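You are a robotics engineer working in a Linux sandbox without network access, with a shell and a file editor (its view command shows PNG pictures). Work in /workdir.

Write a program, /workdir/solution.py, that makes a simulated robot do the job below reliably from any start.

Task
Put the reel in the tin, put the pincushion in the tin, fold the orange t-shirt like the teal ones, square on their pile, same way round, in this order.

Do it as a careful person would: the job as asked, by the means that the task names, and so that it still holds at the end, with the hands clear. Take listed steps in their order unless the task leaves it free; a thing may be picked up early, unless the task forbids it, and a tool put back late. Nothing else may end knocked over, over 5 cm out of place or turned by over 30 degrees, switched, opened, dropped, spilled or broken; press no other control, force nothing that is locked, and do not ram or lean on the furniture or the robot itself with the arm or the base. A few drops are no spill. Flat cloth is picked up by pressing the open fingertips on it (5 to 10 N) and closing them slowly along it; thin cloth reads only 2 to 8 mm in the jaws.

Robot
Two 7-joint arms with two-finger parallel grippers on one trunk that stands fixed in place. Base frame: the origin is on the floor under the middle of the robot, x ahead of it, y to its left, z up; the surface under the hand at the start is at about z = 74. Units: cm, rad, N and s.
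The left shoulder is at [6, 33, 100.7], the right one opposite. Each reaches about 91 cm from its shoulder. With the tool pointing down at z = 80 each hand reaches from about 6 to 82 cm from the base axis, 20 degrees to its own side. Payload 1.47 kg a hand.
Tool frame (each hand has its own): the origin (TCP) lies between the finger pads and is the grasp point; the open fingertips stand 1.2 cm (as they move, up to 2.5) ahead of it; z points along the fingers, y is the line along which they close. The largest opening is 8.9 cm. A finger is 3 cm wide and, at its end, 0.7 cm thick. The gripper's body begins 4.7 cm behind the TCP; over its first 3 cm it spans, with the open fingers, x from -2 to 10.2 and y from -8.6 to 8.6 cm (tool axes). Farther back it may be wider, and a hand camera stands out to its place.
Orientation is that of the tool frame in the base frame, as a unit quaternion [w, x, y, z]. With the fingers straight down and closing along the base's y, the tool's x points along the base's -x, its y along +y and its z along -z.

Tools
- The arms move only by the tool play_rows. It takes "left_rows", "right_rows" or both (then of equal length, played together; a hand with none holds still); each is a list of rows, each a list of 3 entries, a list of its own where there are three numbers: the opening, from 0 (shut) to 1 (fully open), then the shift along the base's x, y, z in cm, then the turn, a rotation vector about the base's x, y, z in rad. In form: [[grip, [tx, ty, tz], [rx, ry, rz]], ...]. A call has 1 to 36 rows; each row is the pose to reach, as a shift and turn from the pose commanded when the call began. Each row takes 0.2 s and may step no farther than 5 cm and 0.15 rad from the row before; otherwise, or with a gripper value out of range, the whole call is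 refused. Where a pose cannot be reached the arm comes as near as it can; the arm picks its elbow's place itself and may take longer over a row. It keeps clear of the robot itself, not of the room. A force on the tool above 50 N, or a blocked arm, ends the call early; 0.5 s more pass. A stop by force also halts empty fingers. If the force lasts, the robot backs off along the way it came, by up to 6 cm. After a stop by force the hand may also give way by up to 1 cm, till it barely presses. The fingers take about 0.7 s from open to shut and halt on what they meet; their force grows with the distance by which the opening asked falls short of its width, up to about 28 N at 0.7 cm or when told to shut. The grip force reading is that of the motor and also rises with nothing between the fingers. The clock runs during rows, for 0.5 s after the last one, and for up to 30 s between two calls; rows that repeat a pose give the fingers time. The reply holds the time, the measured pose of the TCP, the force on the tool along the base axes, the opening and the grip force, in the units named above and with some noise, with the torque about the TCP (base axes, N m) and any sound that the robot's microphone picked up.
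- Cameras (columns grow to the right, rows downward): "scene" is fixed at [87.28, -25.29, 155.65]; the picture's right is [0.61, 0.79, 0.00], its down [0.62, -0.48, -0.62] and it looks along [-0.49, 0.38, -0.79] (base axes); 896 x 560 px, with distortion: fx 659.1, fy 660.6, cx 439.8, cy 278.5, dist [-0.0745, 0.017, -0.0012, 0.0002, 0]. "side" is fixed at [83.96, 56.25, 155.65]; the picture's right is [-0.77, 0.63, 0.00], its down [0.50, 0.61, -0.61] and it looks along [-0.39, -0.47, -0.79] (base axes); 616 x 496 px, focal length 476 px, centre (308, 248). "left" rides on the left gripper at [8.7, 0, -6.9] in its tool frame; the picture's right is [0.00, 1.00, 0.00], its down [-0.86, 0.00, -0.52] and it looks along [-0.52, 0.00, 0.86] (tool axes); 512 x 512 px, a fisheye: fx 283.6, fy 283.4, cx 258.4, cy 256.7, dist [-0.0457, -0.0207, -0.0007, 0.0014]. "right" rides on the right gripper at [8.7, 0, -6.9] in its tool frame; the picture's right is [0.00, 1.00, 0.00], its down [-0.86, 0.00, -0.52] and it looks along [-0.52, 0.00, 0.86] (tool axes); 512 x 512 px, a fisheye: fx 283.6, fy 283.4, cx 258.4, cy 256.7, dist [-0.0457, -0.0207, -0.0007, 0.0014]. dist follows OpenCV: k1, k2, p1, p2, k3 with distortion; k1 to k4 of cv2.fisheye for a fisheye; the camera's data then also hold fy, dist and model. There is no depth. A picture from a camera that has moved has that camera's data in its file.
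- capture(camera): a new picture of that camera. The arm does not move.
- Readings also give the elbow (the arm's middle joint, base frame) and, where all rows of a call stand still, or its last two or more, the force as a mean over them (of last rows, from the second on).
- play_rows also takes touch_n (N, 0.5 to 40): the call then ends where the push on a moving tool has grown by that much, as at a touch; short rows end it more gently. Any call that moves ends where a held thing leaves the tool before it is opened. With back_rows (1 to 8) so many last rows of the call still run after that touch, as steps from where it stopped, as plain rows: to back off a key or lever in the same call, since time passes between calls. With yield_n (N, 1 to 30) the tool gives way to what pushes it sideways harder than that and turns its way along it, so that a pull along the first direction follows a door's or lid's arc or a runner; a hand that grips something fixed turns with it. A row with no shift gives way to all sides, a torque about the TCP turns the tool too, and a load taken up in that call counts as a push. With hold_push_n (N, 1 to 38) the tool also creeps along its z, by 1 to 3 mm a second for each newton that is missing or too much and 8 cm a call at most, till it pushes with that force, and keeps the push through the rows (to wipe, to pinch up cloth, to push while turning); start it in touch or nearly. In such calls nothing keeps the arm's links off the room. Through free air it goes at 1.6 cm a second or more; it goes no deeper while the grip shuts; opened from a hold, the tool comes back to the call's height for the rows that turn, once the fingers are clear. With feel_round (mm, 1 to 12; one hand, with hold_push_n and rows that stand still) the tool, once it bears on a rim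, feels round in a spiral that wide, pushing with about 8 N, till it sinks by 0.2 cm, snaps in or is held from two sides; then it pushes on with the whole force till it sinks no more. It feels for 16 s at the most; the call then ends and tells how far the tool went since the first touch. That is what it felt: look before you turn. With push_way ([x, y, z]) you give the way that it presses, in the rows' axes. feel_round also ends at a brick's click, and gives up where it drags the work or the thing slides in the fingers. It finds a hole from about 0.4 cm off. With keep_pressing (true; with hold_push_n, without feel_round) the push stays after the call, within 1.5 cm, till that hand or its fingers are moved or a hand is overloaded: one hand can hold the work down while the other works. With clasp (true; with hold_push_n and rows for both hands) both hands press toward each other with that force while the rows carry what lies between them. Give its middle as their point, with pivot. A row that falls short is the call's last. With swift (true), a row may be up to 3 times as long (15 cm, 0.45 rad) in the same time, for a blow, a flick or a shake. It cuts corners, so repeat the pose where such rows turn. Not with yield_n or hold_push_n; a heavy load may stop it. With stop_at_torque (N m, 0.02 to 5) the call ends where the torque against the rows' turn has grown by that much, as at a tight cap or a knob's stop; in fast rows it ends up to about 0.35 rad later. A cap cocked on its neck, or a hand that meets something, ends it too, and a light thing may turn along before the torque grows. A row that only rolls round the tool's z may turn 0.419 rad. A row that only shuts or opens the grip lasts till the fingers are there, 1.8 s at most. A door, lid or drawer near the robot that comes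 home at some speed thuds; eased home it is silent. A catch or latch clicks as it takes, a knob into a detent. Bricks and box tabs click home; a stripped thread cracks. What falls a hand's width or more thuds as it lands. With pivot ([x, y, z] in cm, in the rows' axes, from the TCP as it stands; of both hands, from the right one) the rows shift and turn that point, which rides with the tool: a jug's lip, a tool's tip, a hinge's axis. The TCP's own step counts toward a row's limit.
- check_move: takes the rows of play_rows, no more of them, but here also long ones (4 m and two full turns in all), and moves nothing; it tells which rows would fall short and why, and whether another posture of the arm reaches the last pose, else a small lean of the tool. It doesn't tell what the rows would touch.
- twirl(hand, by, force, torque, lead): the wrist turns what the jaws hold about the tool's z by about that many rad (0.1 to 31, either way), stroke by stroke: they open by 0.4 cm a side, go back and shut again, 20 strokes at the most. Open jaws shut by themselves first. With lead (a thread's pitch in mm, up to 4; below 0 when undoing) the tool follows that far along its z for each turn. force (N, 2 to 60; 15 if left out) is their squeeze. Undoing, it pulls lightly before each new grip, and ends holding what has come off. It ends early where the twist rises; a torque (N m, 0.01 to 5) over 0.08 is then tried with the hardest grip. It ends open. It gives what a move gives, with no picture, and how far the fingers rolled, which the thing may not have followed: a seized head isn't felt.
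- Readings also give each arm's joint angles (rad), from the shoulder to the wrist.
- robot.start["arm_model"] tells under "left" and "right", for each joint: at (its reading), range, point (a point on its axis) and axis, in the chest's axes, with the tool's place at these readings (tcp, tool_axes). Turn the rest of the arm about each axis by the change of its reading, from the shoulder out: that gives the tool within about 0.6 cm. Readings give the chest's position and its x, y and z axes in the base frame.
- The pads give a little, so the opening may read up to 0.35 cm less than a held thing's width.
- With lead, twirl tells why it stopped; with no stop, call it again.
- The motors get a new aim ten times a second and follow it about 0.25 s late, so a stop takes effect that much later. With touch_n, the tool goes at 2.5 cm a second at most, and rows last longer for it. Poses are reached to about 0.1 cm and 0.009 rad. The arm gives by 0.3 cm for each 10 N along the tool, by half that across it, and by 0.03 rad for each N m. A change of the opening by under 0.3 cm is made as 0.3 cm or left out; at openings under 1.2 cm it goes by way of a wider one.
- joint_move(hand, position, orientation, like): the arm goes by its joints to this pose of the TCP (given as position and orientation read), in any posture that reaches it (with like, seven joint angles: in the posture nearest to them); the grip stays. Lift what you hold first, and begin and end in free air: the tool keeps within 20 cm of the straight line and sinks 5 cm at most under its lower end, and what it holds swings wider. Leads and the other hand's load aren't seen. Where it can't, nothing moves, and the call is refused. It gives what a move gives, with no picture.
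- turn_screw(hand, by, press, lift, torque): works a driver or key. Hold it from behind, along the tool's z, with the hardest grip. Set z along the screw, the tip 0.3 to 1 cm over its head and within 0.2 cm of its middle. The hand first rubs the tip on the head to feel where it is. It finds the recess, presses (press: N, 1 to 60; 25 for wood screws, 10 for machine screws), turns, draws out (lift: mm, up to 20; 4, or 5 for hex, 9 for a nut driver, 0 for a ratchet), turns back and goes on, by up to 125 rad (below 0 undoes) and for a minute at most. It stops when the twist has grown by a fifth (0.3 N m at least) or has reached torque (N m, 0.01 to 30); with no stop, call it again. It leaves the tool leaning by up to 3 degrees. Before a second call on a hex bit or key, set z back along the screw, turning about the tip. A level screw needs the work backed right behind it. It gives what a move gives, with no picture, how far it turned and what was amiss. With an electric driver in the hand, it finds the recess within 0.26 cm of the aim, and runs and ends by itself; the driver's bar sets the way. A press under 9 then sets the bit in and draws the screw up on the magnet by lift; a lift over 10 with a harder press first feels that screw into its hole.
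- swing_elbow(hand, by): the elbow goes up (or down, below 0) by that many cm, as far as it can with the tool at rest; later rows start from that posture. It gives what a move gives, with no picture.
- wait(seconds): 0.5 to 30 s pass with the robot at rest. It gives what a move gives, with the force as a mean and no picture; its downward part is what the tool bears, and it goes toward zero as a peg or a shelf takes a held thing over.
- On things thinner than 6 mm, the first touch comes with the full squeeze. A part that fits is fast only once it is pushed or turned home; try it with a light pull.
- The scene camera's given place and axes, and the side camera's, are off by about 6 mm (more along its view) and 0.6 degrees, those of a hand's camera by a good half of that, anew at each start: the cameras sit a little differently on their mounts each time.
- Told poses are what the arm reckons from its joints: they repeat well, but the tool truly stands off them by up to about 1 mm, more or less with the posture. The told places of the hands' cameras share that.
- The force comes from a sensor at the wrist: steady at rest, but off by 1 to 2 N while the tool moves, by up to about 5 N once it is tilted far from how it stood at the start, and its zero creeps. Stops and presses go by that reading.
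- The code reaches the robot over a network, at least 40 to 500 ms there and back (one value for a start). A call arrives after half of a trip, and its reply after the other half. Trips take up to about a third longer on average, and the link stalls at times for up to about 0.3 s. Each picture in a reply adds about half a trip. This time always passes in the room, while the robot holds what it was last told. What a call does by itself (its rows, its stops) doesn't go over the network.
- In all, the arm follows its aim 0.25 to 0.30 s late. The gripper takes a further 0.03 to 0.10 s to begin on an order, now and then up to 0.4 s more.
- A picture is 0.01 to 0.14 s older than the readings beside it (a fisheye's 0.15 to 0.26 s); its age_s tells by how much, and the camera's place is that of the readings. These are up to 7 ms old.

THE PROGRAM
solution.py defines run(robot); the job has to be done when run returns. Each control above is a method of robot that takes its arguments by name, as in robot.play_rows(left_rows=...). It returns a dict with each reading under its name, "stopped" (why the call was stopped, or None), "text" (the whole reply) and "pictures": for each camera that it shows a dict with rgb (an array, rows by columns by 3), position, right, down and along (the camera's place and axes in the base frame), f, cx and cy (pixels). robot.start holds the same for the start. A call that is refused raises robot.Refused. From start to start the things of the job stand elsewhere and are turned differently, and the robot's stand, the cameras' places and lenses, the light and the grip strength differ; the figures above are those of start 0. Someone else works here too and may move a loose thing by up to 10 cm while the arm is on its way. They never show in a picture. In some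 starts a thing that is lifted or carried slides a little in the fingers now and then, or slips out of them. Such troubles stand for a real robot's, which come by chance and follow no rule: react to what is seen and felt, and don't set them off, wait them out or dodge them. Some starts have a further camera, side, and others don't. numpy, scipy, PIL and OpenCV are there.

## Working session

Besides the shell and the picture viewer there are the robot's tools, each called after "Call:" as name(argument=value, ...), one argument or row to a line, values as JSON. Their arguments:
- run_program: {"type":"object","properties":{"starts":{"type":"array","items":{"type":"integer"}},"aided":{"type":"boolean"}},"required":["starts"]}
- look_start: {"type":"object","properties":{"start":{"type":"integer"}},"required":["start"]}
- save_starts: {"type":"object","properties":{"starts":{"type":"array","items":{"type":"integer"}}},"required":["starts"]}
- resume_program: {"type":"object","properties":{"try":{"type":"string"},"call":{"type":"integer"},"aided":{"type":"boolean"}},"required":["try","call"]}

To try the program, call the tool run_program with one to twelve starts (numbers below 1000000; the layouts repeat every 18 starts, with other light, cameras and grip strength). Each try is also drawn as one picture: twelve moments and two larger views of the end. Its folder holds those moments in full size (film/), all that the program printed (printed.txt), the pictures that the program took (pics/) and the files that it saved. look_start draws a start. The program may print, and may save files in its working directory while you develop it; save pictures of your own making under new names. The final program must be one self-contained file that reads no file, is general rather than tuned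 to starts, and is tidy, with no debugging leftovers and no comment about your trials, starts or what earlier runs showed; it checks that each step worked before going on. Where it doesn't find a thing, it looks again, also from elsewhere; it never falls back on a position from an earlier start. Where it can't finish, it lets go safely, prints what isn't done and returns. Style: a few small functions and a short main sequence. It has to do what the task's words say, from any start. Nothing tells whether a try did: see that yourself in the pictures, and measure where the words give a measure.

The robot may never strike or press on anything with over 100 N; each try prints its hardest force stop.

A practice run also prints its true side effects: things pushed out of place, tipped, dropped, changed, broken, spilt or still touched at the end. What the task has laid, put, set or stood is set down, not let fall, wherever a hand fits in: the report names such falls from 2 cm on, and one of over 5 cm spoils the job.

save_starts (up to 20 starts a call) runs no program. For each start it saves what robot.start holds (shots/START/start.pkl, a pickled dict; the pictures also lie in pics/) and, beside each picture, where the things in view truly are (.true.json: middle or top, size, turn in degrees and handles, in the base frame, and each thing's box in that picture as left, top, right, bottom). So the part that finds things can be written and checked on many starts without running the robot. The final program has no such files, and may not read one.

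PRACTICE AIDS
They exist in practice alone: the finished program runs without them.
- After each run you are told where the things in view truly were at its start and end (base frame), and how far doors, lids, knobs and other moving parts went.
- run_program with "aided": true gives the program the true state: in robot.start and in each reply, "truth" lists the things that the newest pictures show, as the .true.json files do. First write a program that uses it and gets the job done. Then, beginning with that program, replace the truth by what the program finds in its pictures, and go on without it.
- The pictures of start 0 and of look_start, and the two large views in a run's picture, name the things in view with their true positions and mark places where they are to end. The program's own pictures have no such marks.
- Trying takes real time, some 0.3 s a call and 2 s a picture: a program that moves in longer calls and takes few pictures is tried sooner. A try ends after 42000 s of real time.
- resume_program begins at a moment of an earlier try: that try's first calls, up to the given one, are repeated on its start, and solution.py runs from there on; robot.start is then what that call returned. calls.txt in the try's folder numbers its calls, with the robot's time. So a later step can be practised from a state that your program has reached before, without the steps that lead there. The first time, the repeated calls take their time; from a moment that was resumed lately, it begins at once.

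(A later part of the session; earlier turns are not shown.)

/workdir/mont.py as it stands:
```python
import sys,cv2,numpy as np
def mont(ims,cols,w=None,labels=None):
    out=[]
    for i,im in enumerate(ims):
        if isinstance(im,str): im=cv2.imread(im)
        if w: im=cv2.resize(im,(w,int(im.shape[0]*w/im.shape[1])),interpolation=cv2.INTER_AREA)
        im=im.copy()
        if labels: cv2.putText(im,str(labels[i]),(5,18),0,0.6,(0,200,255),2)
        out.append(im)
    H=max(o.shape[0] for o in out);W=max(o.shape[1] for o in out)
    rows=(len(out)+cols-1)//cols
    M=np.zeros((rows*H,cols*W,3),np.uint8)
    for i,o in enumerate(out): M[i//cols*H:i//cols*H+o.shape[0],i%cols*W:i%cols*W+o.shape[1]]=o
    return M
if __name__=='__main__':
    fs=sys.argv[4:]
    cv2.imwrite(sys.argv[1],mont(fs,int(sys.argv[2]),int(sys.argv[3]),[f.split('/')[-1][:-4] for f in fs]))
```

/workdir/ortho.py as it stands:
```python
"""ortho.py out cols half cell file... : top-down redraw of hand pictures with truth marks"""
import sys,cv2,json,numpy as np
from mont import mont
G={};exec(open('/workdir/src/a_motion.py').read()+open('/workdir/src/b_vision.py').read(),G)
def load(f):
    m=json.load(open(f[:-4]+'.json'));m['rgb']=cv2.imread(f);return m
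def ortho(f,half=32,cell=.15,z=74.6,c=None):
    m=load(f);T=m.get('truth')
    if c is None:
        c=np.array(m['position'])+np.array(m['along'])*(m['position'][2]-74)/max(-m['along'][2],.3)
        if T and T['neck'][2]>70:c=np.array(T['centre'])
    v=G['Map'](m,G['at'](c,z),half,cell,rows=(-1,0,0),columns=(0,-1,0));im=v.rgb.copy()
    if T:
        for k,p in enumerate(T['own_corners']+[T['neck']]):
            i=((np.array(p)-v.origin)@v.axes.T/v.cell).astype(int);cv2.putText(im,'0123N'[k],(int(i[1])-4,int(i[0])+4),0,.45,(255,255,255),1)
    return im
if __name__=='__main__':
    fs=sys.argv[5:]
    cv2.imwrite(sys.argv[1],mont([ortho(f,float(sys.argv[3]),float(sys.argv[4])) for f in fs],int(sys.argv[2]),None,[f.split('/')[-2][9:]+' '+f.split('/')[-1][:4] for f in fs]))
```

```bash
cd /workdir; for s in 7 9 15 16; do echo "=== $s"; grep '^M' runs/016_start$s/log.txt | grep -v '^M  stage\|^M see t[0-9]* teal \|^M flap\|^M tip\|^M press' | cut -c3-210; done; for s in 0 1 5 6 7 9 15 16 14 8 2 4; do grep -o ' r=[0-9]*' runs/016_start$s/log.txt | tail -1; done | tr '\n' ' '
```

```text
=== 7
var E
lanes t81 (s21.4 d46.0 a-180) (s21.4 d46.0 a-180) 6.0
slide (s-16.7 d26.9 a-21) (s-37.4 d26.9 a0) (4.2,)
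lanes t100 (s-0.0 d46.0 a-180) (s-0.0 d46.0 a-180) 0.0
other True 0.48 0.45
hem t146 31.0
grip True [0.25, 0.25]
flat t170 True (s0.1 d45.5 a-179) [[0.7,-14.6],[1.9,15.2],[33.8,23.6],[30.1,-20.1],[43.1,-0.7]] z76.9
grip True [0.36]
side [30.0,-22.6] [30.0,2.1]
grip True [0.25]
side [31.0,24.0] [31.0,-3.5]
strip t209 (s-1.1 d43.6 a174) [14.0,13.2,8.7,9.2,8.5] [9.3,13.1,9.0,9.5,8.4] L [40.9,39.5,38.6]
grip True [0.28]
side [8.3,-13.7] [3.0,-3.5]
grip True [0.48]
side [8.3,14.1] [3.0,3.5]
strip t252 (s2.4 d48.3 a-178) [4.9,6.6,8.5,9.7,9.3] [6.1,6.8,9.1,8.7,8.8] L [43.8,42.0,41.0]
grip True [0.31, 0.36]
across 17.9 (s1.8 d28.2 a2)
see t276 orange 1.2 (s2.6 d31.8 a-10) [19.9,18.8] ends [10.1,11.2] [9.5,10.3,8.9] [9.9,9.4,8.5]  [[10.0,4.3],[5.7,-7.6],[-7.1,1.9],[-3.6,0.0],[8.5,-1.3]] z78.4
slide (s-37.0 d26.8 a-1) (s-27.7 d17.9 a6) (4.2,)
see t298 orange 1.2 (s2.6 d31.8 a-9) [20.0,18.9] ends [10.3,11.2] [9.4,10.3,9.1] [9.9,9.4,8.6]  [[10.0,4.3],[5.6,-7.7],[-7.1,1.9],[-3.7,0.0],[8.5,-1.3]] z78.4
grip True [0.76, 0.92]
see t329 orange 5.4 (s-28.5 d19.3 a8) [18.6,19.8] ends [10.0,10.5] [9.9,10.3,8.9] [9.2,10.7,9.9] [('[-1.4,0.8]', -3), ('[-0.2,0.3]', -6)] [[10.0,2.5],[7.7,-4.3],[-4.7,2.5],[-3.1,0.7],[7.8,-0.7]] z82.5
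see t330 teal+orange 5.2 (s-28.6 d18.5 a5) [20.7,19.5] ends [11.1,11.3] [9.5,10.4,9.8] [9.2,10.3,10.1] [('[-0.6,0.8]', 0), ('[0.6,0.3]', -3)] [[10.7,3.2],[8.8,-3.8],[-4.0,2.3],[-2.3,0.6],[8.6,-0.1]] z82.5
slide (s-28.6 d18.5 a5) (s-16.7 d26.9 a-20) (4.9,)
see t342 teal+orange 5.2 (s-17.2 d26.1 a-17) [20.9,19.5] ends [11.2,11.2] [9.6,10.4,9.7] [9.0,10.1,10.1] [('[-0.7,0.4]', 1), ('[0.2,-0.3]', -2)] [[10.6,3.0],[8.8,-4.0],[-4.1,2.0],[-2.1,0.6],[9.0,-0.0]] z82.2
=== 9
var F
lanes t91 (s-7.1 d46.0 a180) (s-7.1 d46.0 a180) 0.0
other True 0.49 0.32
hem t181 31.3
grip True [0.24, 0.35]
flat t207 True (s-7.5 d45.1 a180) [[0.1,-14.6],[0.1,14.2],[32.5,24.4],[33.0,-19.9],[42.7,0.6]] z76.7
grip True [0.32]
side [30.5,-22.5] [33.5,1.0]
grip True [0.32]
side [30.5,24.5] [33.5,-3.0]
strip t250 (s-6.5 d44.5 a-177) [11.4,12.8,7.1,7.6,7.7] [10.1,11.8,7.7,9.7,9.5] L [42.0,41.9,42.5]
grip True [0.24]
side [7.5,-13.7] [3.0,-3.5]
grip True [0.38]
side [7.3,13.5] [3.0,3.5]
strip t285 (s-4.7 d45.6 a-175) [9.1,9.2,8.9,8.4,8.0] [8.2,6.4,7.3,9.2,9.1] L [42.4,42.1,42.4]
slide (s-5.8 d33.6 a-175) (s-5.6 d35.2 a-177) ()
strip t299 (s-4.7 d46.9 a-175) [9.2,9.3,8.7,8.3,8.1] [8.2,6.3,7.5,9.1,9.2] L [42.3,41.9,42.3]
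grip True [0.32, 0.59]
across 16.7 (s-6.2 d27.9 a5)
see t323 orange 1.2 (s-7.6 d31.4 a13) [21.3,17.4] ends [11.0,11.3] [9.0,8.5,8.2] [8.3,8.7,8.5]  [[10.1,2.2],[9.8,-2.5],[-2.7,5.5],[-0.4,-1.6],[7.2,1.4]] z78.5
slide (s-42.1 d22.3 a24) (s-32.1 d13.0 a4) (4.2,)
see t346 orange 1.2 (s-7.5 d31.4 a13) [21.4,17.5] ends [11.0,11.3] [9.1,8.5,8.1] [8.3,8.8,8.5]  [[10.1,2.2],[9.9,-2.5],[-2.7,5.5],[-0.4,-1.6],[7.3,1.4]] z78.5
grip True [0.8, 0.77]
see t378 orange 5.4 (s-32.2 d14.4 a6) [20.9,17.8] ends [10.9,11.1] [8.7,9.3,9.2] [8.1,9.3,9.2] [('[-1.8,-0.1]', 0), ('[-0.5,-0.5]', -2)] [[10.6,2.1],[10.3,-4.3],[-0.2,5.9],[0.3,-2.2],[6.4,1.9]] z82.5
see t380 teal+orange 5.2 (s-32.2 d14.0 a6) [21.7,17.9] ends [11.4,11.5] [8.6,9.4,9.2] [8.1,9.3,9.4] [('[-1.5,-0.1]', 0), ('[-0.1,-0.6]', -2)] [[10.9,2.0],[10.6,-4.4],[0.1,5.8],[0.6,-2.3],[6.8,1.8]] z82.5
slide (s-32.2 d14.0 a6) (s-42.1 d22.4 a25) (4.9,)
see t394 teal+orange 5.2 (s-41.8 d21.7 a22) [21.6,17.9] ends [11.4,11.6] [8.8,9.6,8.8] [8.1,9.5,9.3] [('[-1.5,0.1]', 1), ('[-0.5,-0.7]', -2)] [[10.9,2.3],[10.7,-4.1],[0.0,5.8],[0.7,-2.0],[7.1,2.0]] z81.6
=== 15
var A
lanes t101 (s9.0 d46.0 a180) (s9.0 d46.0 a180) 4.5
tin slid
other True 0.43 0.37
hem t160 31.8
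grip True [0.25, 0.28]
flat t187 True (s9.1 d41.0 a-179) [[1.0,-14.4],[1.3,14.2],[30.9,19.0],[29.7,-18.8],[42.8,-0.3]] z77.4
grip True [0.19]
side [31.5,-22.0] [33.0,1.5]
grip True [0.43]
side [30.0,21.7] [31.5,-1.2]
strip t230 (s9.7 d40.4 a-180) [9.8,13.0,8.2,8.5,8.9] [12.2,13.2,8.0,8.3,8.7] L [42.8,41.2,41.6]
grip True [0.25]
side [6.2,-15.6] [3.0,-3.5]
grip True [0.37]
side [7.7,13.5] [3.0,3.5]
strip t267 (s10.6 d41.1 a-178) [8.1,8.6,8.6,8.4,8.5] [8.6,7.9,8.5,8.3,8.9] L [43.8,41.9,42.1]
slide (s10.1 d29.1 a-178) (s10.8 d34.9 a179) ()
strip t282 (s11.3 d46.7 a-179) [8.5,8.8,8.6,8.5,8.3] [8.3,7.7,8.2,8.4,9.1] L [44.1,42.8,43.1]
grip False [3.16, 3.19]
across 22.0 None
strip t300 (s9.1 d44.6 a177) [8.0,8.5,8.6,8.6,8.7] [8.9,8.1,8.5,8.3,8.9] L [44.3,42.5,41.0]
slide (s9.7 d32.6 a177) (s9.3 d34.8 a180) ()
strip t314 (s9.4 d46.6 a179) [8.3,8.8,8.8,8.5,8.4] [8.5,8.0,8.4,8.3,9.0] L [43.9,42.4,41.9]
grip True [0.31, 1.33]
across 22.0 (s9.8 d22.3 a-1)
see t339 orange 1.2 (s10.8 d23.9 a-5) [21.9,17.1] ends [11.0,11.5] [8.9,9.0,8.3] [7.9,8.7,8.5]  [[8.8,1.8],[8.2,-0.6],[-1.8,1.0],[-2.7,0.6],[9.6,-1.1]] z78.4
slide (s-27.1 d20.6 a34) (s-23.7 d16.5 a7) (4.2,)
see t361 orange 1.2 (s11.0 d24.9 a-2) [20.3,17.2] ends [11.3,10.6] [9.0,8.6,7.4] [8.3,9.0,9.2]  [[7.9,1.0],[7.2,-1.3],[-2.7,0.8],[-3.6,0.5],[8.6,-1.9]] z78.4
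grip True [0.71, 1.27]
see t394 orange 5.4 (s-24.3 d18.7 a12) [19.3,18.1] ends [11.5,9.9] [8.8,9.2,8.1] [7.8,9.5,10.4] [('[-2.5,1.1]', 0), ('[-1.1,0.9]', -2)] [[6.2,0.8],[8.0,-4.0],[-0.3,1.1],[-1.1,0.7],[7.8,-1.4]] z82.5
see t396 teal+orange 5.2 (s-24.5 d17.9 a10) [21.4,18.3] ends [11.6,10.9] [8.5,9.2,9.9] [7.6,9.5,10.3] [('[-1.7,1.0]', 2), ('[-0.3,0.9]', 0)] [[7.0,1.0],[9.0,-3.7],[0.5,1.1],[-0.3,0.7],[8.6,-1.1]] z82.5
slide (s-24.5 d17.9 a10) (s-27.1 d20.6 a34) (4.9,)
=== 16
var C
lanes t76 (s-4.6 d46.0 a180) (s-4.6 d46.0 a180) 0.0
other True 0.53 0.27
hem t149 31.4
grip True [0.23, 0.27]
flat t174 True (s-4.7 d45.7 a180) [[0.5,-14.7],[0.1,14.4],[30.2,21.0],[31.5,-20.7],[42.6,0.8]] z76.7
grip True [0.36]
side [30.0,-22.8] [31.5,2.3]
grip True [0.27]
side [30.0,23.4] [31.5,-2.9]
strip t209 (s-3.4 d44.5 a-178) [7.6,13.1,7.8,7.8,8.5] [8.1,12.6,8.0,7.9,8.5] L [40.7,40.6,41.3]
grip True [0.17]
side [9.6,-14.4] [3.0,-3.5]
grip True [0.27]
side [10.0,12.6] [3.0,3.5]
strip t235 (s-2.0 d47.4 a-176) [7.1,8.0,8.6,8.3,8.0] [6.2,5.8,5.5,7.8,8.7] L [41.6,42.0,42.8]
grip True [0.21, 0.4]
across 16.2 (s-3.3 d29.0 a4)
see t258 orange 1.2 (s-4.9 d32.3 a15) [19.6,16.1] ends [10.2,10.5] [8.3,8.5,7.2] [7.6,8.1,8.5]  [[9.6,0.8],[8.8,-1.5],[-5.9,3.4],[-1.9,-3.3],[8.1,1.3]] z79.3
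slide (s-38.7 d35.8 a-16) (s-29.7 d16.4 a7) (4.2,)
see t278 orange 1.2 (s-5.0 d32.0 a15) [19.6,16.2] ends [10.2,10.5] [8.4,8.5,7.1] [7.7,8.1,8.4]  [[9.9,0.9],[9.2,-1.4],[-5.6,3.4],[-1.6,-3.3],[8.4,1.4]] z79.3
grip True [0.76, 0.84]
see t307 orange 5.4 (s-30.0 d19.0 a2) [19.5,16.7] ends [11.0,10.6] [7.3,9.0,8.3] [7.6,8.8,9.2] [('[-2.0,-0.0]', 3), ('[-0.7,-0.4]', 1)] [[10.8,3.6],[8.8,-1.9],[-4.8,3.2],[-1.9,-3.6],[7.2,2.3]] z83.0
see t308 teal+orange 5.2 (s-30.2 d18.0 a1) [21.7,17.2] ends [11.5,11.7] [7.9,9.0,9.3] [8.5,8.8,9.1] [('[-1.0,0.1]', 4), ('[0.3,-0.3]', 2)] [[11.8,3.9],[9.8,-1.7],[-3.8,3.3],[-0.8,-3.5],[8.2,2.6]] z83.0
slide (s-30.2 d18.0 a1) (s-38.7 d35.9 a-16) (4.9,)
see t321 teal+orange 5.2 (s-38.1 d34.8 a-14) [21.7,17.3] ends [11.6,11.7] [8.0,9.0,9.2] [8.5,8.8,9.2] [('[-1.0,0.1]', 5), ('[0.1,-1.1]', 2)] [[11.9,4.1],[10.1,-1.9],[-3.4,3.3],[-0.6,-3.2],[8.7,2.3]] z82.4
 r=6647  r=4856  r=5387  r=6926  r=5110  r=6566  r=6432  r=5542  r=6564  r=5620  r=5128  r=4130 
```

```bash
cd /workdir; cat > st2.py <<'E'
"""st2.py out run cols half cell pattern starts... : ortho hand pictures whose caller matches, one row per start"""
import sys,glob,json,cv2,re,os
from ortho import *
out,run,cols,half,cell,pat=sys.argv[1:7];cols=int(cols)
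ims=[];labs=[]
def ok(f):
    m=json.load(open(f[:-4]+'.json'))
    if not re.search(pat,' '.join(m['who'])): return False
    T=m.get('truth');Z=os.environ.get('Z')
    return not Z or (T and (T['centre'][2]>78)==(Z=='top') and np.hypot(*(np.array(T['centre'])-m['position'])[:2])<25)
for s in sys.argv[7:]:
    fs=[f for f in sorted(glob.glob(f'runs/{run}_start{s}/c*_*t.png')) if ok(f)]
    fs=fs[:cols] if os.environ.get('FIRST') else fs[-cols:]
    row=[]
    for f in fs:
        m=load(f);T=m.get('truth');z=74.8;c=None
        if T: c=np.array(T['centre']);z=max(74.8,c[2])
        row.append(ortho(f,float(half),float(cell),z,c))
    labs+=[s+' '+f.split('/')[-1][:4] for f in fs]+['']*(cols-len(fs))
    ims+=row+[np.zeros((10,10,3),np.uint8)]*(cols-len(fs))
cv2.imwrite(out,mont(ims,cols*int(os.environ.get('K',1)),None,labs))
E
Z=top K=5 python3 st2.py view/a.png 016 1 17 .1 see_folded 0 1 5 6 7 9 15 16 14 8; FIRST=1 K=5 python3 st2.py view/b.png 016 1 17 .1 see_bundle 0 1 5 6 7 9 15 16 14 8
```

```text
(no output)
```

View /workdir/view/a.png

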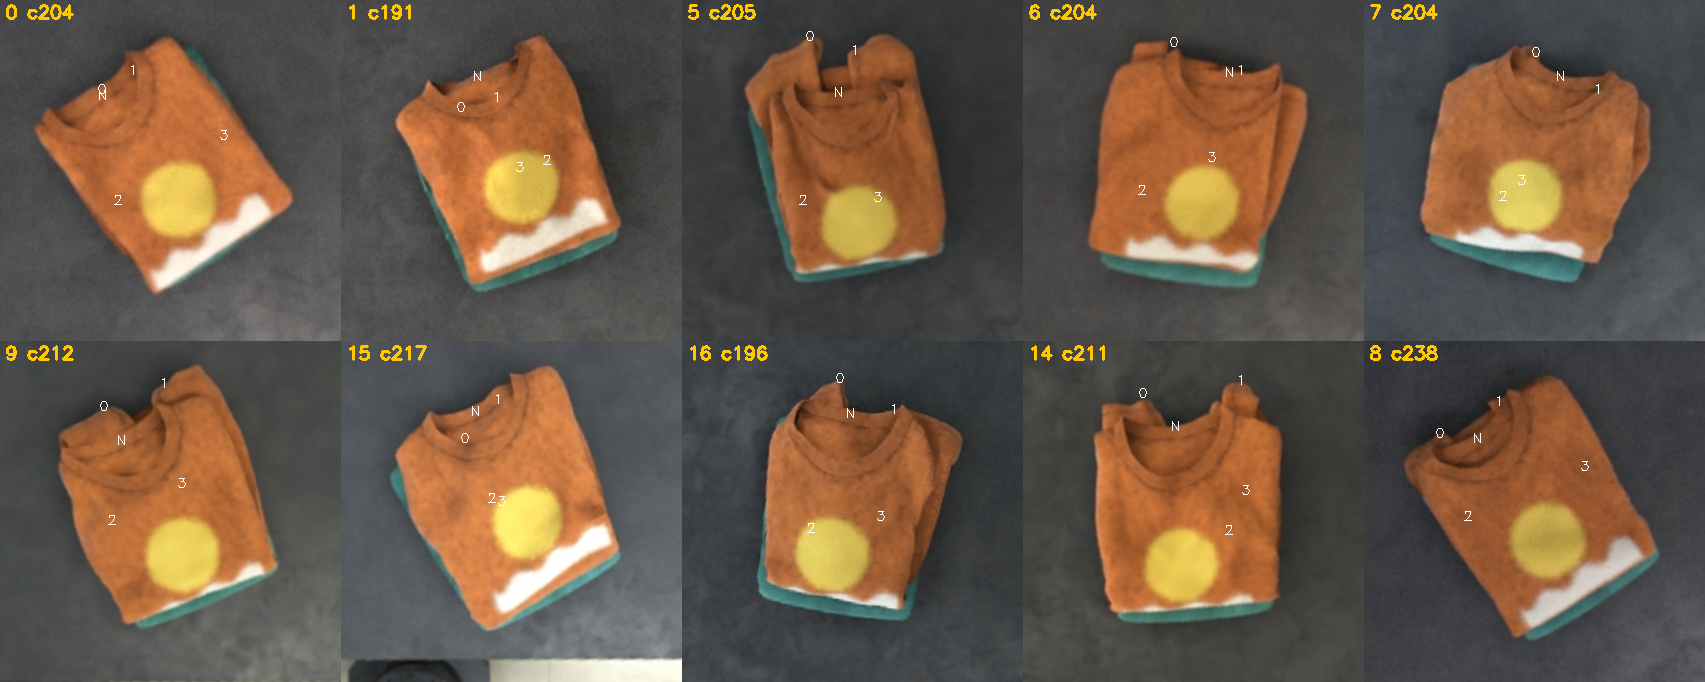

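View /workdir/view/b.png

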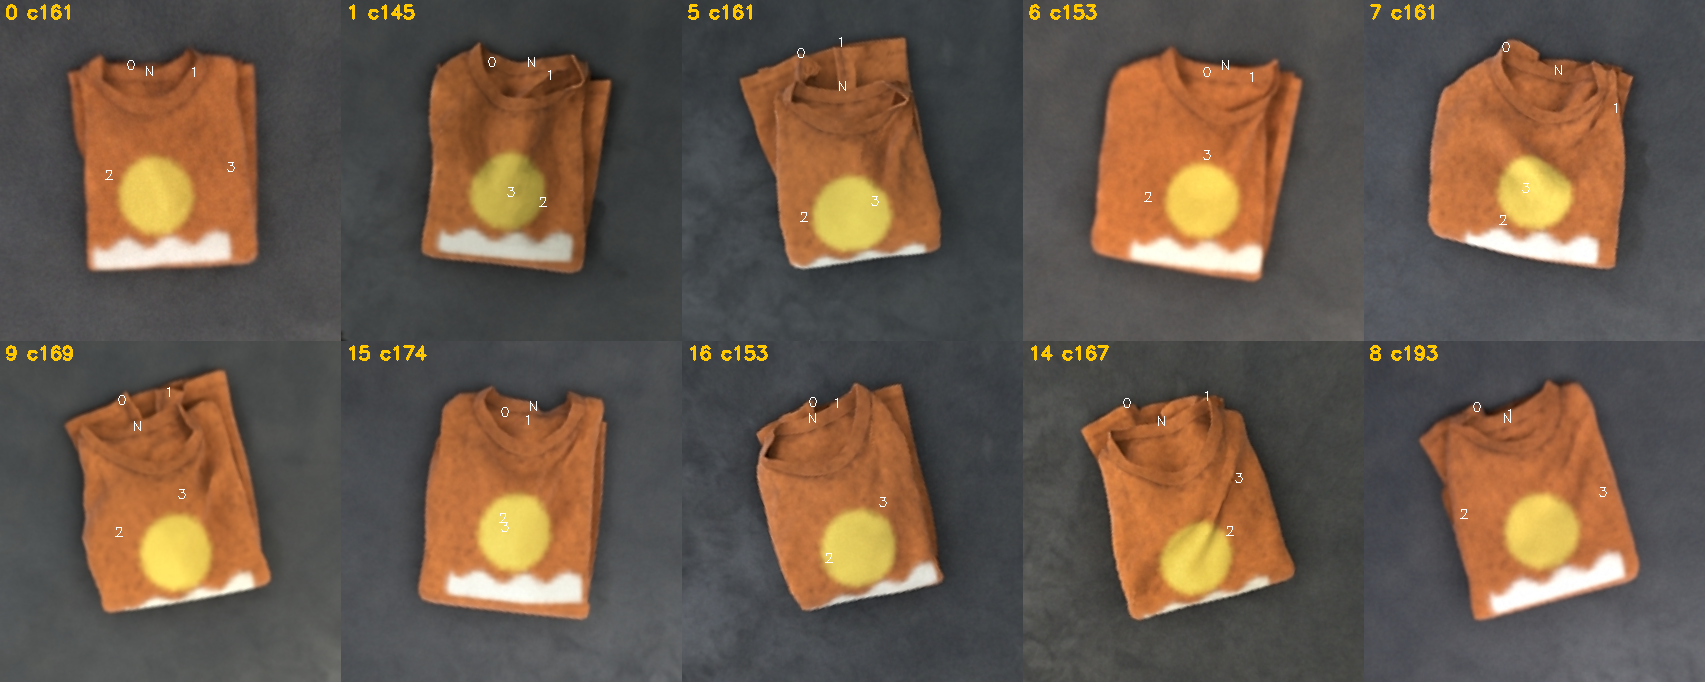

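```bash
cd /workdir; for s in 14 8 2 4; do echo "=== $s"; grep '^M' runs/016_start$s/log.txt | grep -v '^M  stage\|^M see t[0-9]* teal \|^M flap\|^M tip\|^M press' | cut -c3-190; done; grep -h -B1 'TEXT' runs/016_start{0,15,8}/log.txt | grep -i -B1 'force\|stopp' | grep -v 'press:' | cut -c1-330 | grep -B1 -i 'N)\|above' | head -20
```

```text
=== 14
var F
lanes t77 (s32.1 d46.0 a180) (s32.1 d46.0 a180) 12.5
slide (s-4.0 d28.6 a3) (s-26.2 d28.6 a0) (4.2,)
lanes t96 (s10.4 d46.0 a180) (s10.4 d46.0 a180) 0.5
other True 0.61 0.31
hem t142 30.9
grip True [0.44, 0.31]
flat t167 True (s10.7 d45.4 a-177) [[-0.6,-14.8],[1.1,14.5],[30.1,15.6],[33.4,-23.3],[42.5,-0.2]] z77.6
grip True [0.37]
side [31.0,-24.6] [34.0,3.1]
grip True [0.51]
side [30.0,18.4] [33.0,3.1]
strip t205 (s9.1 d43.1 a-179) [10.8,13.7,7.9,7.6,8.7] [13.6,12.9,8.3,9.2,8.7] L [39.7,40.0,40.7]
grip True [0.24]
side [7.8,-13.2] [3.0,-3.5]
grip True [0.37]
side [9.9,15.9] [3.0,3.5]
strip t235 (s12.5 d45.5 a-174) [6.8,6.9,8.7,8.7,8.5] [7.3,6.0,7.6,8.7,8.7] L [41.3,41.3,42.0]
slide (s11.2 d33.5 a-174) (s11.5 d35.3 a-176) ()
strip t247 (s12.3 d46.7 a-175) [6.8,7.5,8.9,8.8,8.4] [7.5,6.0,7.9,8.7,8.7] L [40.8,40.8,41.4]
grip True [0.24, 0.41]
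across 20.5 (s10.4 d24.0 a5)
see t269 orange 1.2 (s9.7 d25.5 a16) [20.6,16.8] ends [10.3,11.4] [8.5,7.9,7.8] [9.0,8.8,8.1]  [[11.1,2.8],[9.4,-5.1],[-4.0,-3.6],[0.7,-5.9],[8.4,0.0]] z78.7
slide (s-25.8 d28.5 a0) (s-21.3 d23.7 a11) (4.2,)
see t289 orange 1.2 (s9.8 d25.3 a16) [20.6,16.7] ends [10.3,11.4] [8.5,8.0,7.7] [9.1,8.7,8.0]  [[11.2,2.7],[9.6,-5.2],[-3.9,-3.7],[0.8,-6.0],[8.5,-0.0]] z78.7
grip True [0.68, 0.75]
see t320 orange 5.4 (s-21.6 d25.6 a10) [21.1,18.1] ends [10.8,11.4] [9.0,9.4,9.2] [8.5,9.3,9.9] [('[-1.6,0.3]', 1), ('[-0.3,0.2]', -2)] [[10.8,3.7],[11.3,-5.7],[-3.4,-3.6],[0.2,-5.9],[7.2,
see t321 teal+orange 5.2 (s-21.7 d25.0 a10) [22.3,18.0] ends [11.8,11.9] [9.0,9.4,9.3] [8.4,9.4,10.0] [('[-1.0,0.3]', 1), ('[0.3,0.2]', -2)] [[11.4,3.6],[11.9,-5.8],[-2.9,-3.6],[0.8,-5.9],
slide (s-21.7 d25.0 a10) (s-4.0 d28.6 a4) (4.9,)
see t335 teal+orange 5.2 (s-4.7 d28.2 a4) [22.3,18.1] ends [11.7,12.0] [9.1,9.5,9.1] [8.6,9.4,9.9] [('[-1.0,0.0]', 0), ('[0.4,-0.6]', -2)] [[11.4,3.7],[12.0,-6.2],[-2.9,-3.8],[1.0,-5.8],[7
=== 8
var D
lanes t72 (s29.2 d46.0 a180) (s29.2 d46.0 a180) 16.5
slide (s-4.8 d29.4 a33) (s-24.0 d29.4 a-0) (4.2,)
lanes t91 (s11.9 d46.0 a180) (s11.9 d46.0 a180) 7.0
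other True 0.4 0.29
hem t132 31.1
grip True [0.35, 0.24]
flat t156 True (s12.5 d38.9 a-178) [[0.9,-15.1],[1.3,14.7],[35.2,24.5],[34.7,-23.8],[41.1,0.3]] z76.5
grip True [0.2]
side [31.5,-24.4] [31.5,3.9]
grip True [0.24]
side [33.0,25.3] [33.0,-4.8]
strip t189 (s11.6 d37.3 a180) [12.3,12.9,9.4,8.7,8.8] [12.9,13.5,8.2,7.7,7.2] L [40.3,37.7,38.1]
grip True [0.35]
side [7.9,-14.1] [3.0,-3.5]
grip True [0.33]
side [7.9,14.7] [3.0,3.5]
strip t216 (s13.0 d39.4 a-177) [7.8,8.3,8.4,8.6,8.3] [9.2,8.6,8.1,7.9,7.8] L [42.8,39.9,40.4]
slide (s12.3 d27.5 a-177) (s12.0 d34.5 a180) ()
strip t230 (s12.6 d45.5 a-179) [8.2,8.4,8.3,8.4,7.8] [8.7,8.3,8.0,8.1,8.0] L [43.2,42.3,43.0]
grip False [3.17, 3.17]
across 22.0 None
strip t250 (s12.9 d43.9 a-179) [8.1,8.3,8.2,8.5,8.0] [9.0,8.8,8.5,8.1,7.7] L [43.3,42.6,42.1]
slide (s12.6 d31.9 a-179) (s12.0 d34.5 a180) ()
strip t261 (s12.8 d44.9 a-179) [8.3,8.4,8.3,8.3,7.6] [8.5,8.3,8.1,8.2,7.9] L [41.6,41.9,42.4]
slide (s12.6 d32.9 a-179) (s11.5 d34.6 a180) ()
strip t274 (s11.3 d47.4 a179) [8.5,8.7,8.6,8.5,7.6] [8.7,8.3,8.2,8.1,8.0] L [42.1,42.4,42.9]
grip True [0.33, 0.55]
across 22.0 (s11.7 d23.1 a-1)
see t299 orange 1.2 (s11.7 d26.5 a15) [20.8,17.4] ends [10.6,10.7] [8.8,8.3,8.7] [8.8,8.9,8.8]  [[10.1,2.4],[8.4,-0.5],[0.2,6.8],[-1.7,-7.2],[8.2,-0.1]] z78.3
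slide (s-22.9 d30.0 a6) (s-17.5 d23.0 a15) (4.2,)
see t320 orange 1.2 (s11.8 d26.5 a15) [20.9,17.4] ends [10.6,10.8] [8.8,8.3,8.7] [8.7,8.8,8.8]  [[10.1,2.4],[8.5,-0.6],[0.2,6.7],[-1.7,-7.2],[8.2,-0.2]] z78.3
grip True [0.68, 0.68]
see t350 orange 5.4 (s-17.9 d25.1 a7) [20.9,17.8] ends [10.9,10.8] [8.2,9.1,9.4] [8.6,9.2,9.4] [('[-2.0,0.2]', 3), ('[-0.6,0.2]', 1)] [[10.3,4.4],[10.1,-2.1],[1.5,6.3],[-0.6,-6.8],[7.7,0.8
see t350 teal+orange 5.2 (s-17.9 d24.6 a8) [22.1,17.8] ends [11.9,11.3] [8.4,9.0,9.2] [8.7,9.3,9.5] [('[-1.5,0.2]', 2), ('[-0.1,0.2]', 0)] [[10.9,4.2],[10.5,-2.3],[2.1,6.2],[-0.2,-6.9],[8.
slide (s-17.9 d24.6 a8) (s-4.8 d29.4 a33) (4.9,)
see t364 teal+orange 5.2 (s-6.6 d29.1 a30) [22.5,17.7] ends [11.8,11.4] [8.4,9.0,9.2] [8.8,9.0,9.2] [('[-1.3,0.1]', 2), ('[-0.5,-0.8]', 0)] [[11.0,4.3],[10.7,-2.4],[2.4,6.2],[0.7,-6.4],[8.
=== 2
var B
lanes t102 (s10.1 d46.0 a-180) (s41.1 d26.0 a-90) 0.0
tin slid
other True 0.45 0.24
hem t188 30.8
grip True [0.32, 0.29]
flat t219 True (s41.2 d25.5 a-89) [[1.5,-13.4],[0.6,15.5],[33.1,15.7],[33.4,-14.7],[42.1,-0.4]] z77.1
grip True [0.35]
side [30.5,-19.4] [32.0,-1.1]
grip True [0.56]
side [30.0,18.3] [31.5,2.2]
strip t262 (s39.6 d26.6 a-93) [11.9,12.9,8.2,8.7,9.3] [14.5,13.0,9.9,8.6,8.3] L [41.2,40.3,40.1]
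grip True [0.48]
side [5.7,-13.8] [3.0,-3.5]
grip True [0.29]
side [8.4,14.8] [3.0,3.5]
strip t305 (s41.1 d25.0 a-90) [7.3,8.4,8.5,8.6,8.7] [8.0,7.4,8.8,8.7,8.5] L [42.2,41.4,41.4]
slide (s9.1 d25.1 a-90) (s14.6 d20.0 a-102) ()
strip t320 (s43.5 d26.6 a-102) [7.3,8.5,8.6,8.7,8.4] [8.1,7.5,8.7,8.7,8.7] L [40.3,39.9,39.8]
grip False [3.2, 3.23]
across 22.0 None
strip t342 (s43.5 d26.6 a-102) [7.3,8.5,8.6,8.7,8.2] [8.1,7.4,8.7,8.6,8.6] L [40.3,40.0,39.6]
grip False [3.2, 3.2]
across 22.0 None
strip t361 (s43.4 d26.6 a-102) [7.3,8.6,8.7,8.8,7.8] [8.1,7.4,8.6,8.6,8.5] L [39.8,39.7,39.5]
grip False [3.2, 3.2]
across 22.0 None
strip t380 (s43.5 d26.7 a-103) [7.2,8.5,8.8,8.8,7.6] [8.2,7.3,8.5,8.6,8.6] L [39.0,39.5,39.0]
tin slid
=== 4
var C
lanes t86 (s7.7 d46.0 a-180) (s38.7 d23.0 a-90) 0.0
tin slid
other True 0.48 0.37
hem t161 29.9
grip True [0.27, 0.27]
flat t190 True (s39.2 d22.3 a-90) [[2.0,-11.6],[1.0,15.2],[30.4,17.7],[30.6,-14.9],[41.9,-1.5]] z77.7
grip True [0.44]
side [30.0,-19.2] [31.5,-1.3]
grip True [0.65]
side [30.0,18.6] [31.5,1.9]
strip t219 (s33.9 d23.5 a-97) [14.9,13.7,8.5,8.1,4.9] [13.7,14.6,9.8,7.0,6.9] L [35.8,36.7,36.7]
grip True [0.44]
side [10.7,-14.4] [3.0,-3.5]
grip True [0.61]
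side [10.9,15.5] [3.0,3.5]
strip t246 (s41.1 d21.5 a-93) [2.8,6.7,8.3,8.0,7.8] [5.7,6.6,5.5,7.0,7.9] L [41.5,42.5,40.9]
slide (s9.2 d19.7 a-93) (s14.2 d15.7 a-102) ()
strip t257 (s43.5 d23.3 a-104) [3.3,7.0,8.4,7.8,7.5] [6.2,6.6,5.1,7.2,7.9] L [40.2,41.3,39.9]
grip False [3.2, 3.16]
across 22.0 None
strip t275 (s43.6 d23.8 a-105) [2.9,6.8,8.4,7.9,7.1] [6.7,6.8,5.3,7.1,7.4] L [39.5,41.3,39.7]
grip False [3.2, 3.2]
across 22.0 None
strip t292 (s43.6 d23.8 a-105) [2.9,6.9,8.4,7.9,7.0] [6.5,6.8,5.2,7.0,7.4] L [39.4,41.0,39.0]
grip False [3.2, 3.23]
across 22.0 None
strip t307 (s43.0 d24.1 a-106) [2.8,6.9,8.4,8.0,7.1] [6.8,6.9,5.1,6.9,7.1] L [38.5,40.1,38.8]
tin slid
```

```bash
cd /workdir
for s in 0 1 5 6 7 9 15 16 14 8 2 4; do echo $s $(stat -c %y runs/016_start$s/c003_left.png | cut -c12-19) $(stat -c %y runs/016_start$s/log.txt | cut -c12-19); done; for s in 0 15 8 2 4; do echo == $s; grep -B9 '^M grip False' runs/016_start$s/log.txt | head -10| grep -v '^M\|pic' | sed 's/ e=[^]]*\]//g; s/ r=[0-9]*//' | cut -c1-230; done
```

```text
0 14:18:31 16:08:57
1 14:19:18 15:39:51
5 14:18:34 15:48:02
6 14:19:17 16:14:22
7 14:19:20 15:44:06
9 14:18:35 16:07:40
15 14:19:14 16:06:03
16 14:18:35 15:50:37
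14 14:18:31 16:07:38
8 14:19:19 15:52:35
2 14:18:35 15:43:42
4 14:19:19 15:27:44
== 0
#138 play_ 8 ['look_at_cloth:788', 'see_strip:1265'] t=272.5 R[58.0,-3.9,112.0] F[-0.3,0.0,0.0] o=3.16
#140 play_ 17 ['pinch:983', 'take:1310'] t=278.3 L[43.3,4.6,81.7] F[0.8,-0.6,-0.4] o=4.88 R[44.8,-8.9,81.8] F[-0.3,0.3,0.0] o=4.88
#141 play_ 3 ['pinch:985', 'take:1310'] t=279.8 L[43.3,4.7,76.6] F[1.0,-0.2,0.2] o=4.88 R[44.7,-8.8,76.8] F[-0.1,0.1,0.3] o=4.88
#142 play_ 4 ['pinch:990', 'take:1310'] t=281.6 L[44.0,4.5,77.0] F[2.0,0.5,7.2] o=0.28 R[44.4,-8.9,76.7] F[-0.5,-0.5,2.1] o=3.8
   TEXT ['stops so far: 1, the hardest at 56 N', 'stopped in row 4 (right hand): the force on the tool passed its limit at 56 N (the readings are from after the stop); the commanded pose is now the measured one']
#143 play_ 5 ['let_go:1003', 'pinch:992'] t=283.7 L[41.8,4.4,85.6] F[0.8,-0.3,-0.5] o=3.16 R[42.2,-9.0,85.6] F[-0.1,0.0,-0.1] o=3.16
   TEXT ['stops so far: 1, the hardest at 56 N']
== 15
#153 play_ 16 ['pinch:983', 'take:1310'] t=287.1 L[50.5,17.3,81.9] F[0.0,0.2,0.1] o=4.87 R[49.6,3.8,81.7] F[-0.4,-0.5,-0.2] o=4.87
#154 swing 0 ['raise_elbow:255', 'pinch:983'] t=288.8 R[49.7,3.8,81.7] F[-0.6,-0.5,-0.4] o=4.87
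   TEXT ['right hand out of reach, approached as far as the arm can: row 1']
#155 play_ 3 ['pinch:985', 'take:1310'] t=290.2 L[50.5,17.4,76.7] F[-0.2,0.2,0.1] o=4.87 R[49.7,3.8,76.7] F[-0.5,-0.4,0.4] o=4.87
#156 play_ 4 ['pinch:990', 'take:1310'] t=291.8 L[52.0,17.4,76.8] F[0.0,0.2,5.0] o=0.56 R[49.3,3.9,76.8] F[0.6,-0.1,6.7] o=2.85
   TEXT ['stops so far: 1, the hardest at 59 N', 'stopped in row 4 (right hand): the force on the tool passed its limit at 59 N (the readings are from after the stop); the commanded pose is now the measured one']
#157 play_ 5 ['let_go:1003', 'pinch:992'] t=293.7 L[49.8,17.4,85.8] F[0.2,0.5,-0.4] o=3.16 R[47.0,3.8,85.6] F[-0.7,-0.7,-0.2] o=3.19
   TEXT ['stops so far: 1, the hardest at 59 N']
== 8
#161 play_ 16 ['pinch:983', 'take:1310'] t=233.8 L[49.4,19.6,81.7] F[-0.1,0.1,0.1] o=4.93 R[49.9,6.0,81.7] F[0.2,0.1,0.1] o=4.88
#162 swing 0 ['raise_elbow:255', 'pinch:983'] t=235.7 R[49.9,6.0,81.8] F[0.6,0.2,0.1] o=4.88
#163 play_ 3 ['pinch:985', 'take:1310'] t=236.9 L[49.5,19.6,76.6] F[-0.1,0.3,0.9] o=4.93 R[50.0,6.0,76.6] F[0.2,-1.6,3.2] o=4.88
#164 play_ 4 ['pinch:990', 'take:1310'] t=238.4 L[49.3,19.4,76.8] F[0.8,0.5,4.2] o=2.24 R[51.5,6.5,77.0] F[0.5,-0.2,2.2] o=0.59
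   TEXT ['stops so far: 1, the hardest at 54 N', 'stopped in row 4 (left hand): the force on the tool passed its limit at 54 N (the readings are from after the stop); the commanded pose is now the measured one']
#165 play_ 5 ['let_go:1003', 'pinch:992'] t=240.8 L[47.2,19.4,85.5] F[-0.2,0.2,0.3] o=3.17 R[49.5,6.3,86.0] F[0.3,-0.1,0.1] o=3.17
   TEXT ['stops so far: 1, the hardest at 54 N']
== 2
#157 play_ 7 ['look_at_cloth:788', 'see_strip:1265'] t=320.1 R[59.2,-30.9,111.8] F[0.0,0.1,0.0] o=8.83
#159 play_ 19 ['pinch:983', 'take:1310'] t=327.1 L[46.3,-35.5,81.8] F[0.8,-0.9,-1.3] o=4.8 R[54.4,-48.5,81.9] F[-0.2,0.1,-0.2] o=4.93
#160 swing 0 ['raise_elbow:255', 'pinch:983'] t=328.7 R[54.4,-48.5,81.9] F[0.2,0.2,-0.3] o=4.93
   TEXT ['right hand out of reach, approached as far as the arm can: row 1']
#161 play_ 3 ['pinch:985', 'take:1310'] t=330.3 L[46.3,-35.6,77.0] F[-0.2,0.2,2.5] o=4.83 R[54.5,-48.6,76.9] F[0.4,-0.2,2.4] o=4.96
#162 play_ 4 ['pinch:990', 'take:1310'] t=332.2 L[48.3,-34.2,76.9] F[0.3,-1.7,2.5] o=0.0 R[56.4,-47.2,77.0] F[-1.5,-1.2,8.3] o=0.51
#163 play_ 5 ['let_go:1003', 'pinch:992'] t=335.1 L[46.6,-35.2,85.7] F[1.0,-1.0,-1.2] o=3.2 R[54.6,-48.2,85.8] F[-0.2,0.0,-0.3] o=3.23
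== 4
#170 play_ 7 ['look_at_cloth:788', 'see_strip:1265'] t=257.2 R[59.3,-31.0,112.0] F[-0.8,-0.8,0.5] o=8.84
#172 play_ 19 ['pinch:983', 'take:1310'] t=262.5 L[46.8,-34.7,81.8] F[-1.5,1.3,0.7] o=4.96 R[54.7,-47.8,81.7] F[0.0,0.5,0.4] o=4.9
#173 swing 0 ['raise_elbow:255', 'pinch:983'] t=263.7 R[54.7,-47.8,81.7] F[-0.2,0.2,-0.1] o=4.9
   TEXT ['right hand out of reach, approached as far as the arm can: row 1']
#174 play_ 3 ['pinch:985', 'take:1310'] t=264.8 L[46.8,-34.7,77.0] F[-1.1,1.6,3.4] o=4.96 R[54.7,-47.8,76.9] F[0.1,0.4,1.8] o=4.9
#175 play_ 4 ['pinch:990', 'take:1310'] t=266.2 L[48.6,-33.4,76.9] F[-3.0,0.1,3.7] o=0.0 R[56.7,-46.4,76.8] F[-1.3,-1.7,4.4] o=0.27
#176 play_ 5 ['let_go:1003', 'pinch:992'] t=268.6 L[47.0,-34.4,85.6] F[-1.6,1.0,0.6] o=3.2 R[55.0,-47.6,85.6] F[0.4,0.0,-0.1] o=3.16
```

```bash
cd /workdir; FIRST=1 K=3 python3 st2.py view/a.png 016 2 25 .17 see_strip 0 15 1 2 5 16 4 6 8 7 9 14
```

```text
(no output)
```

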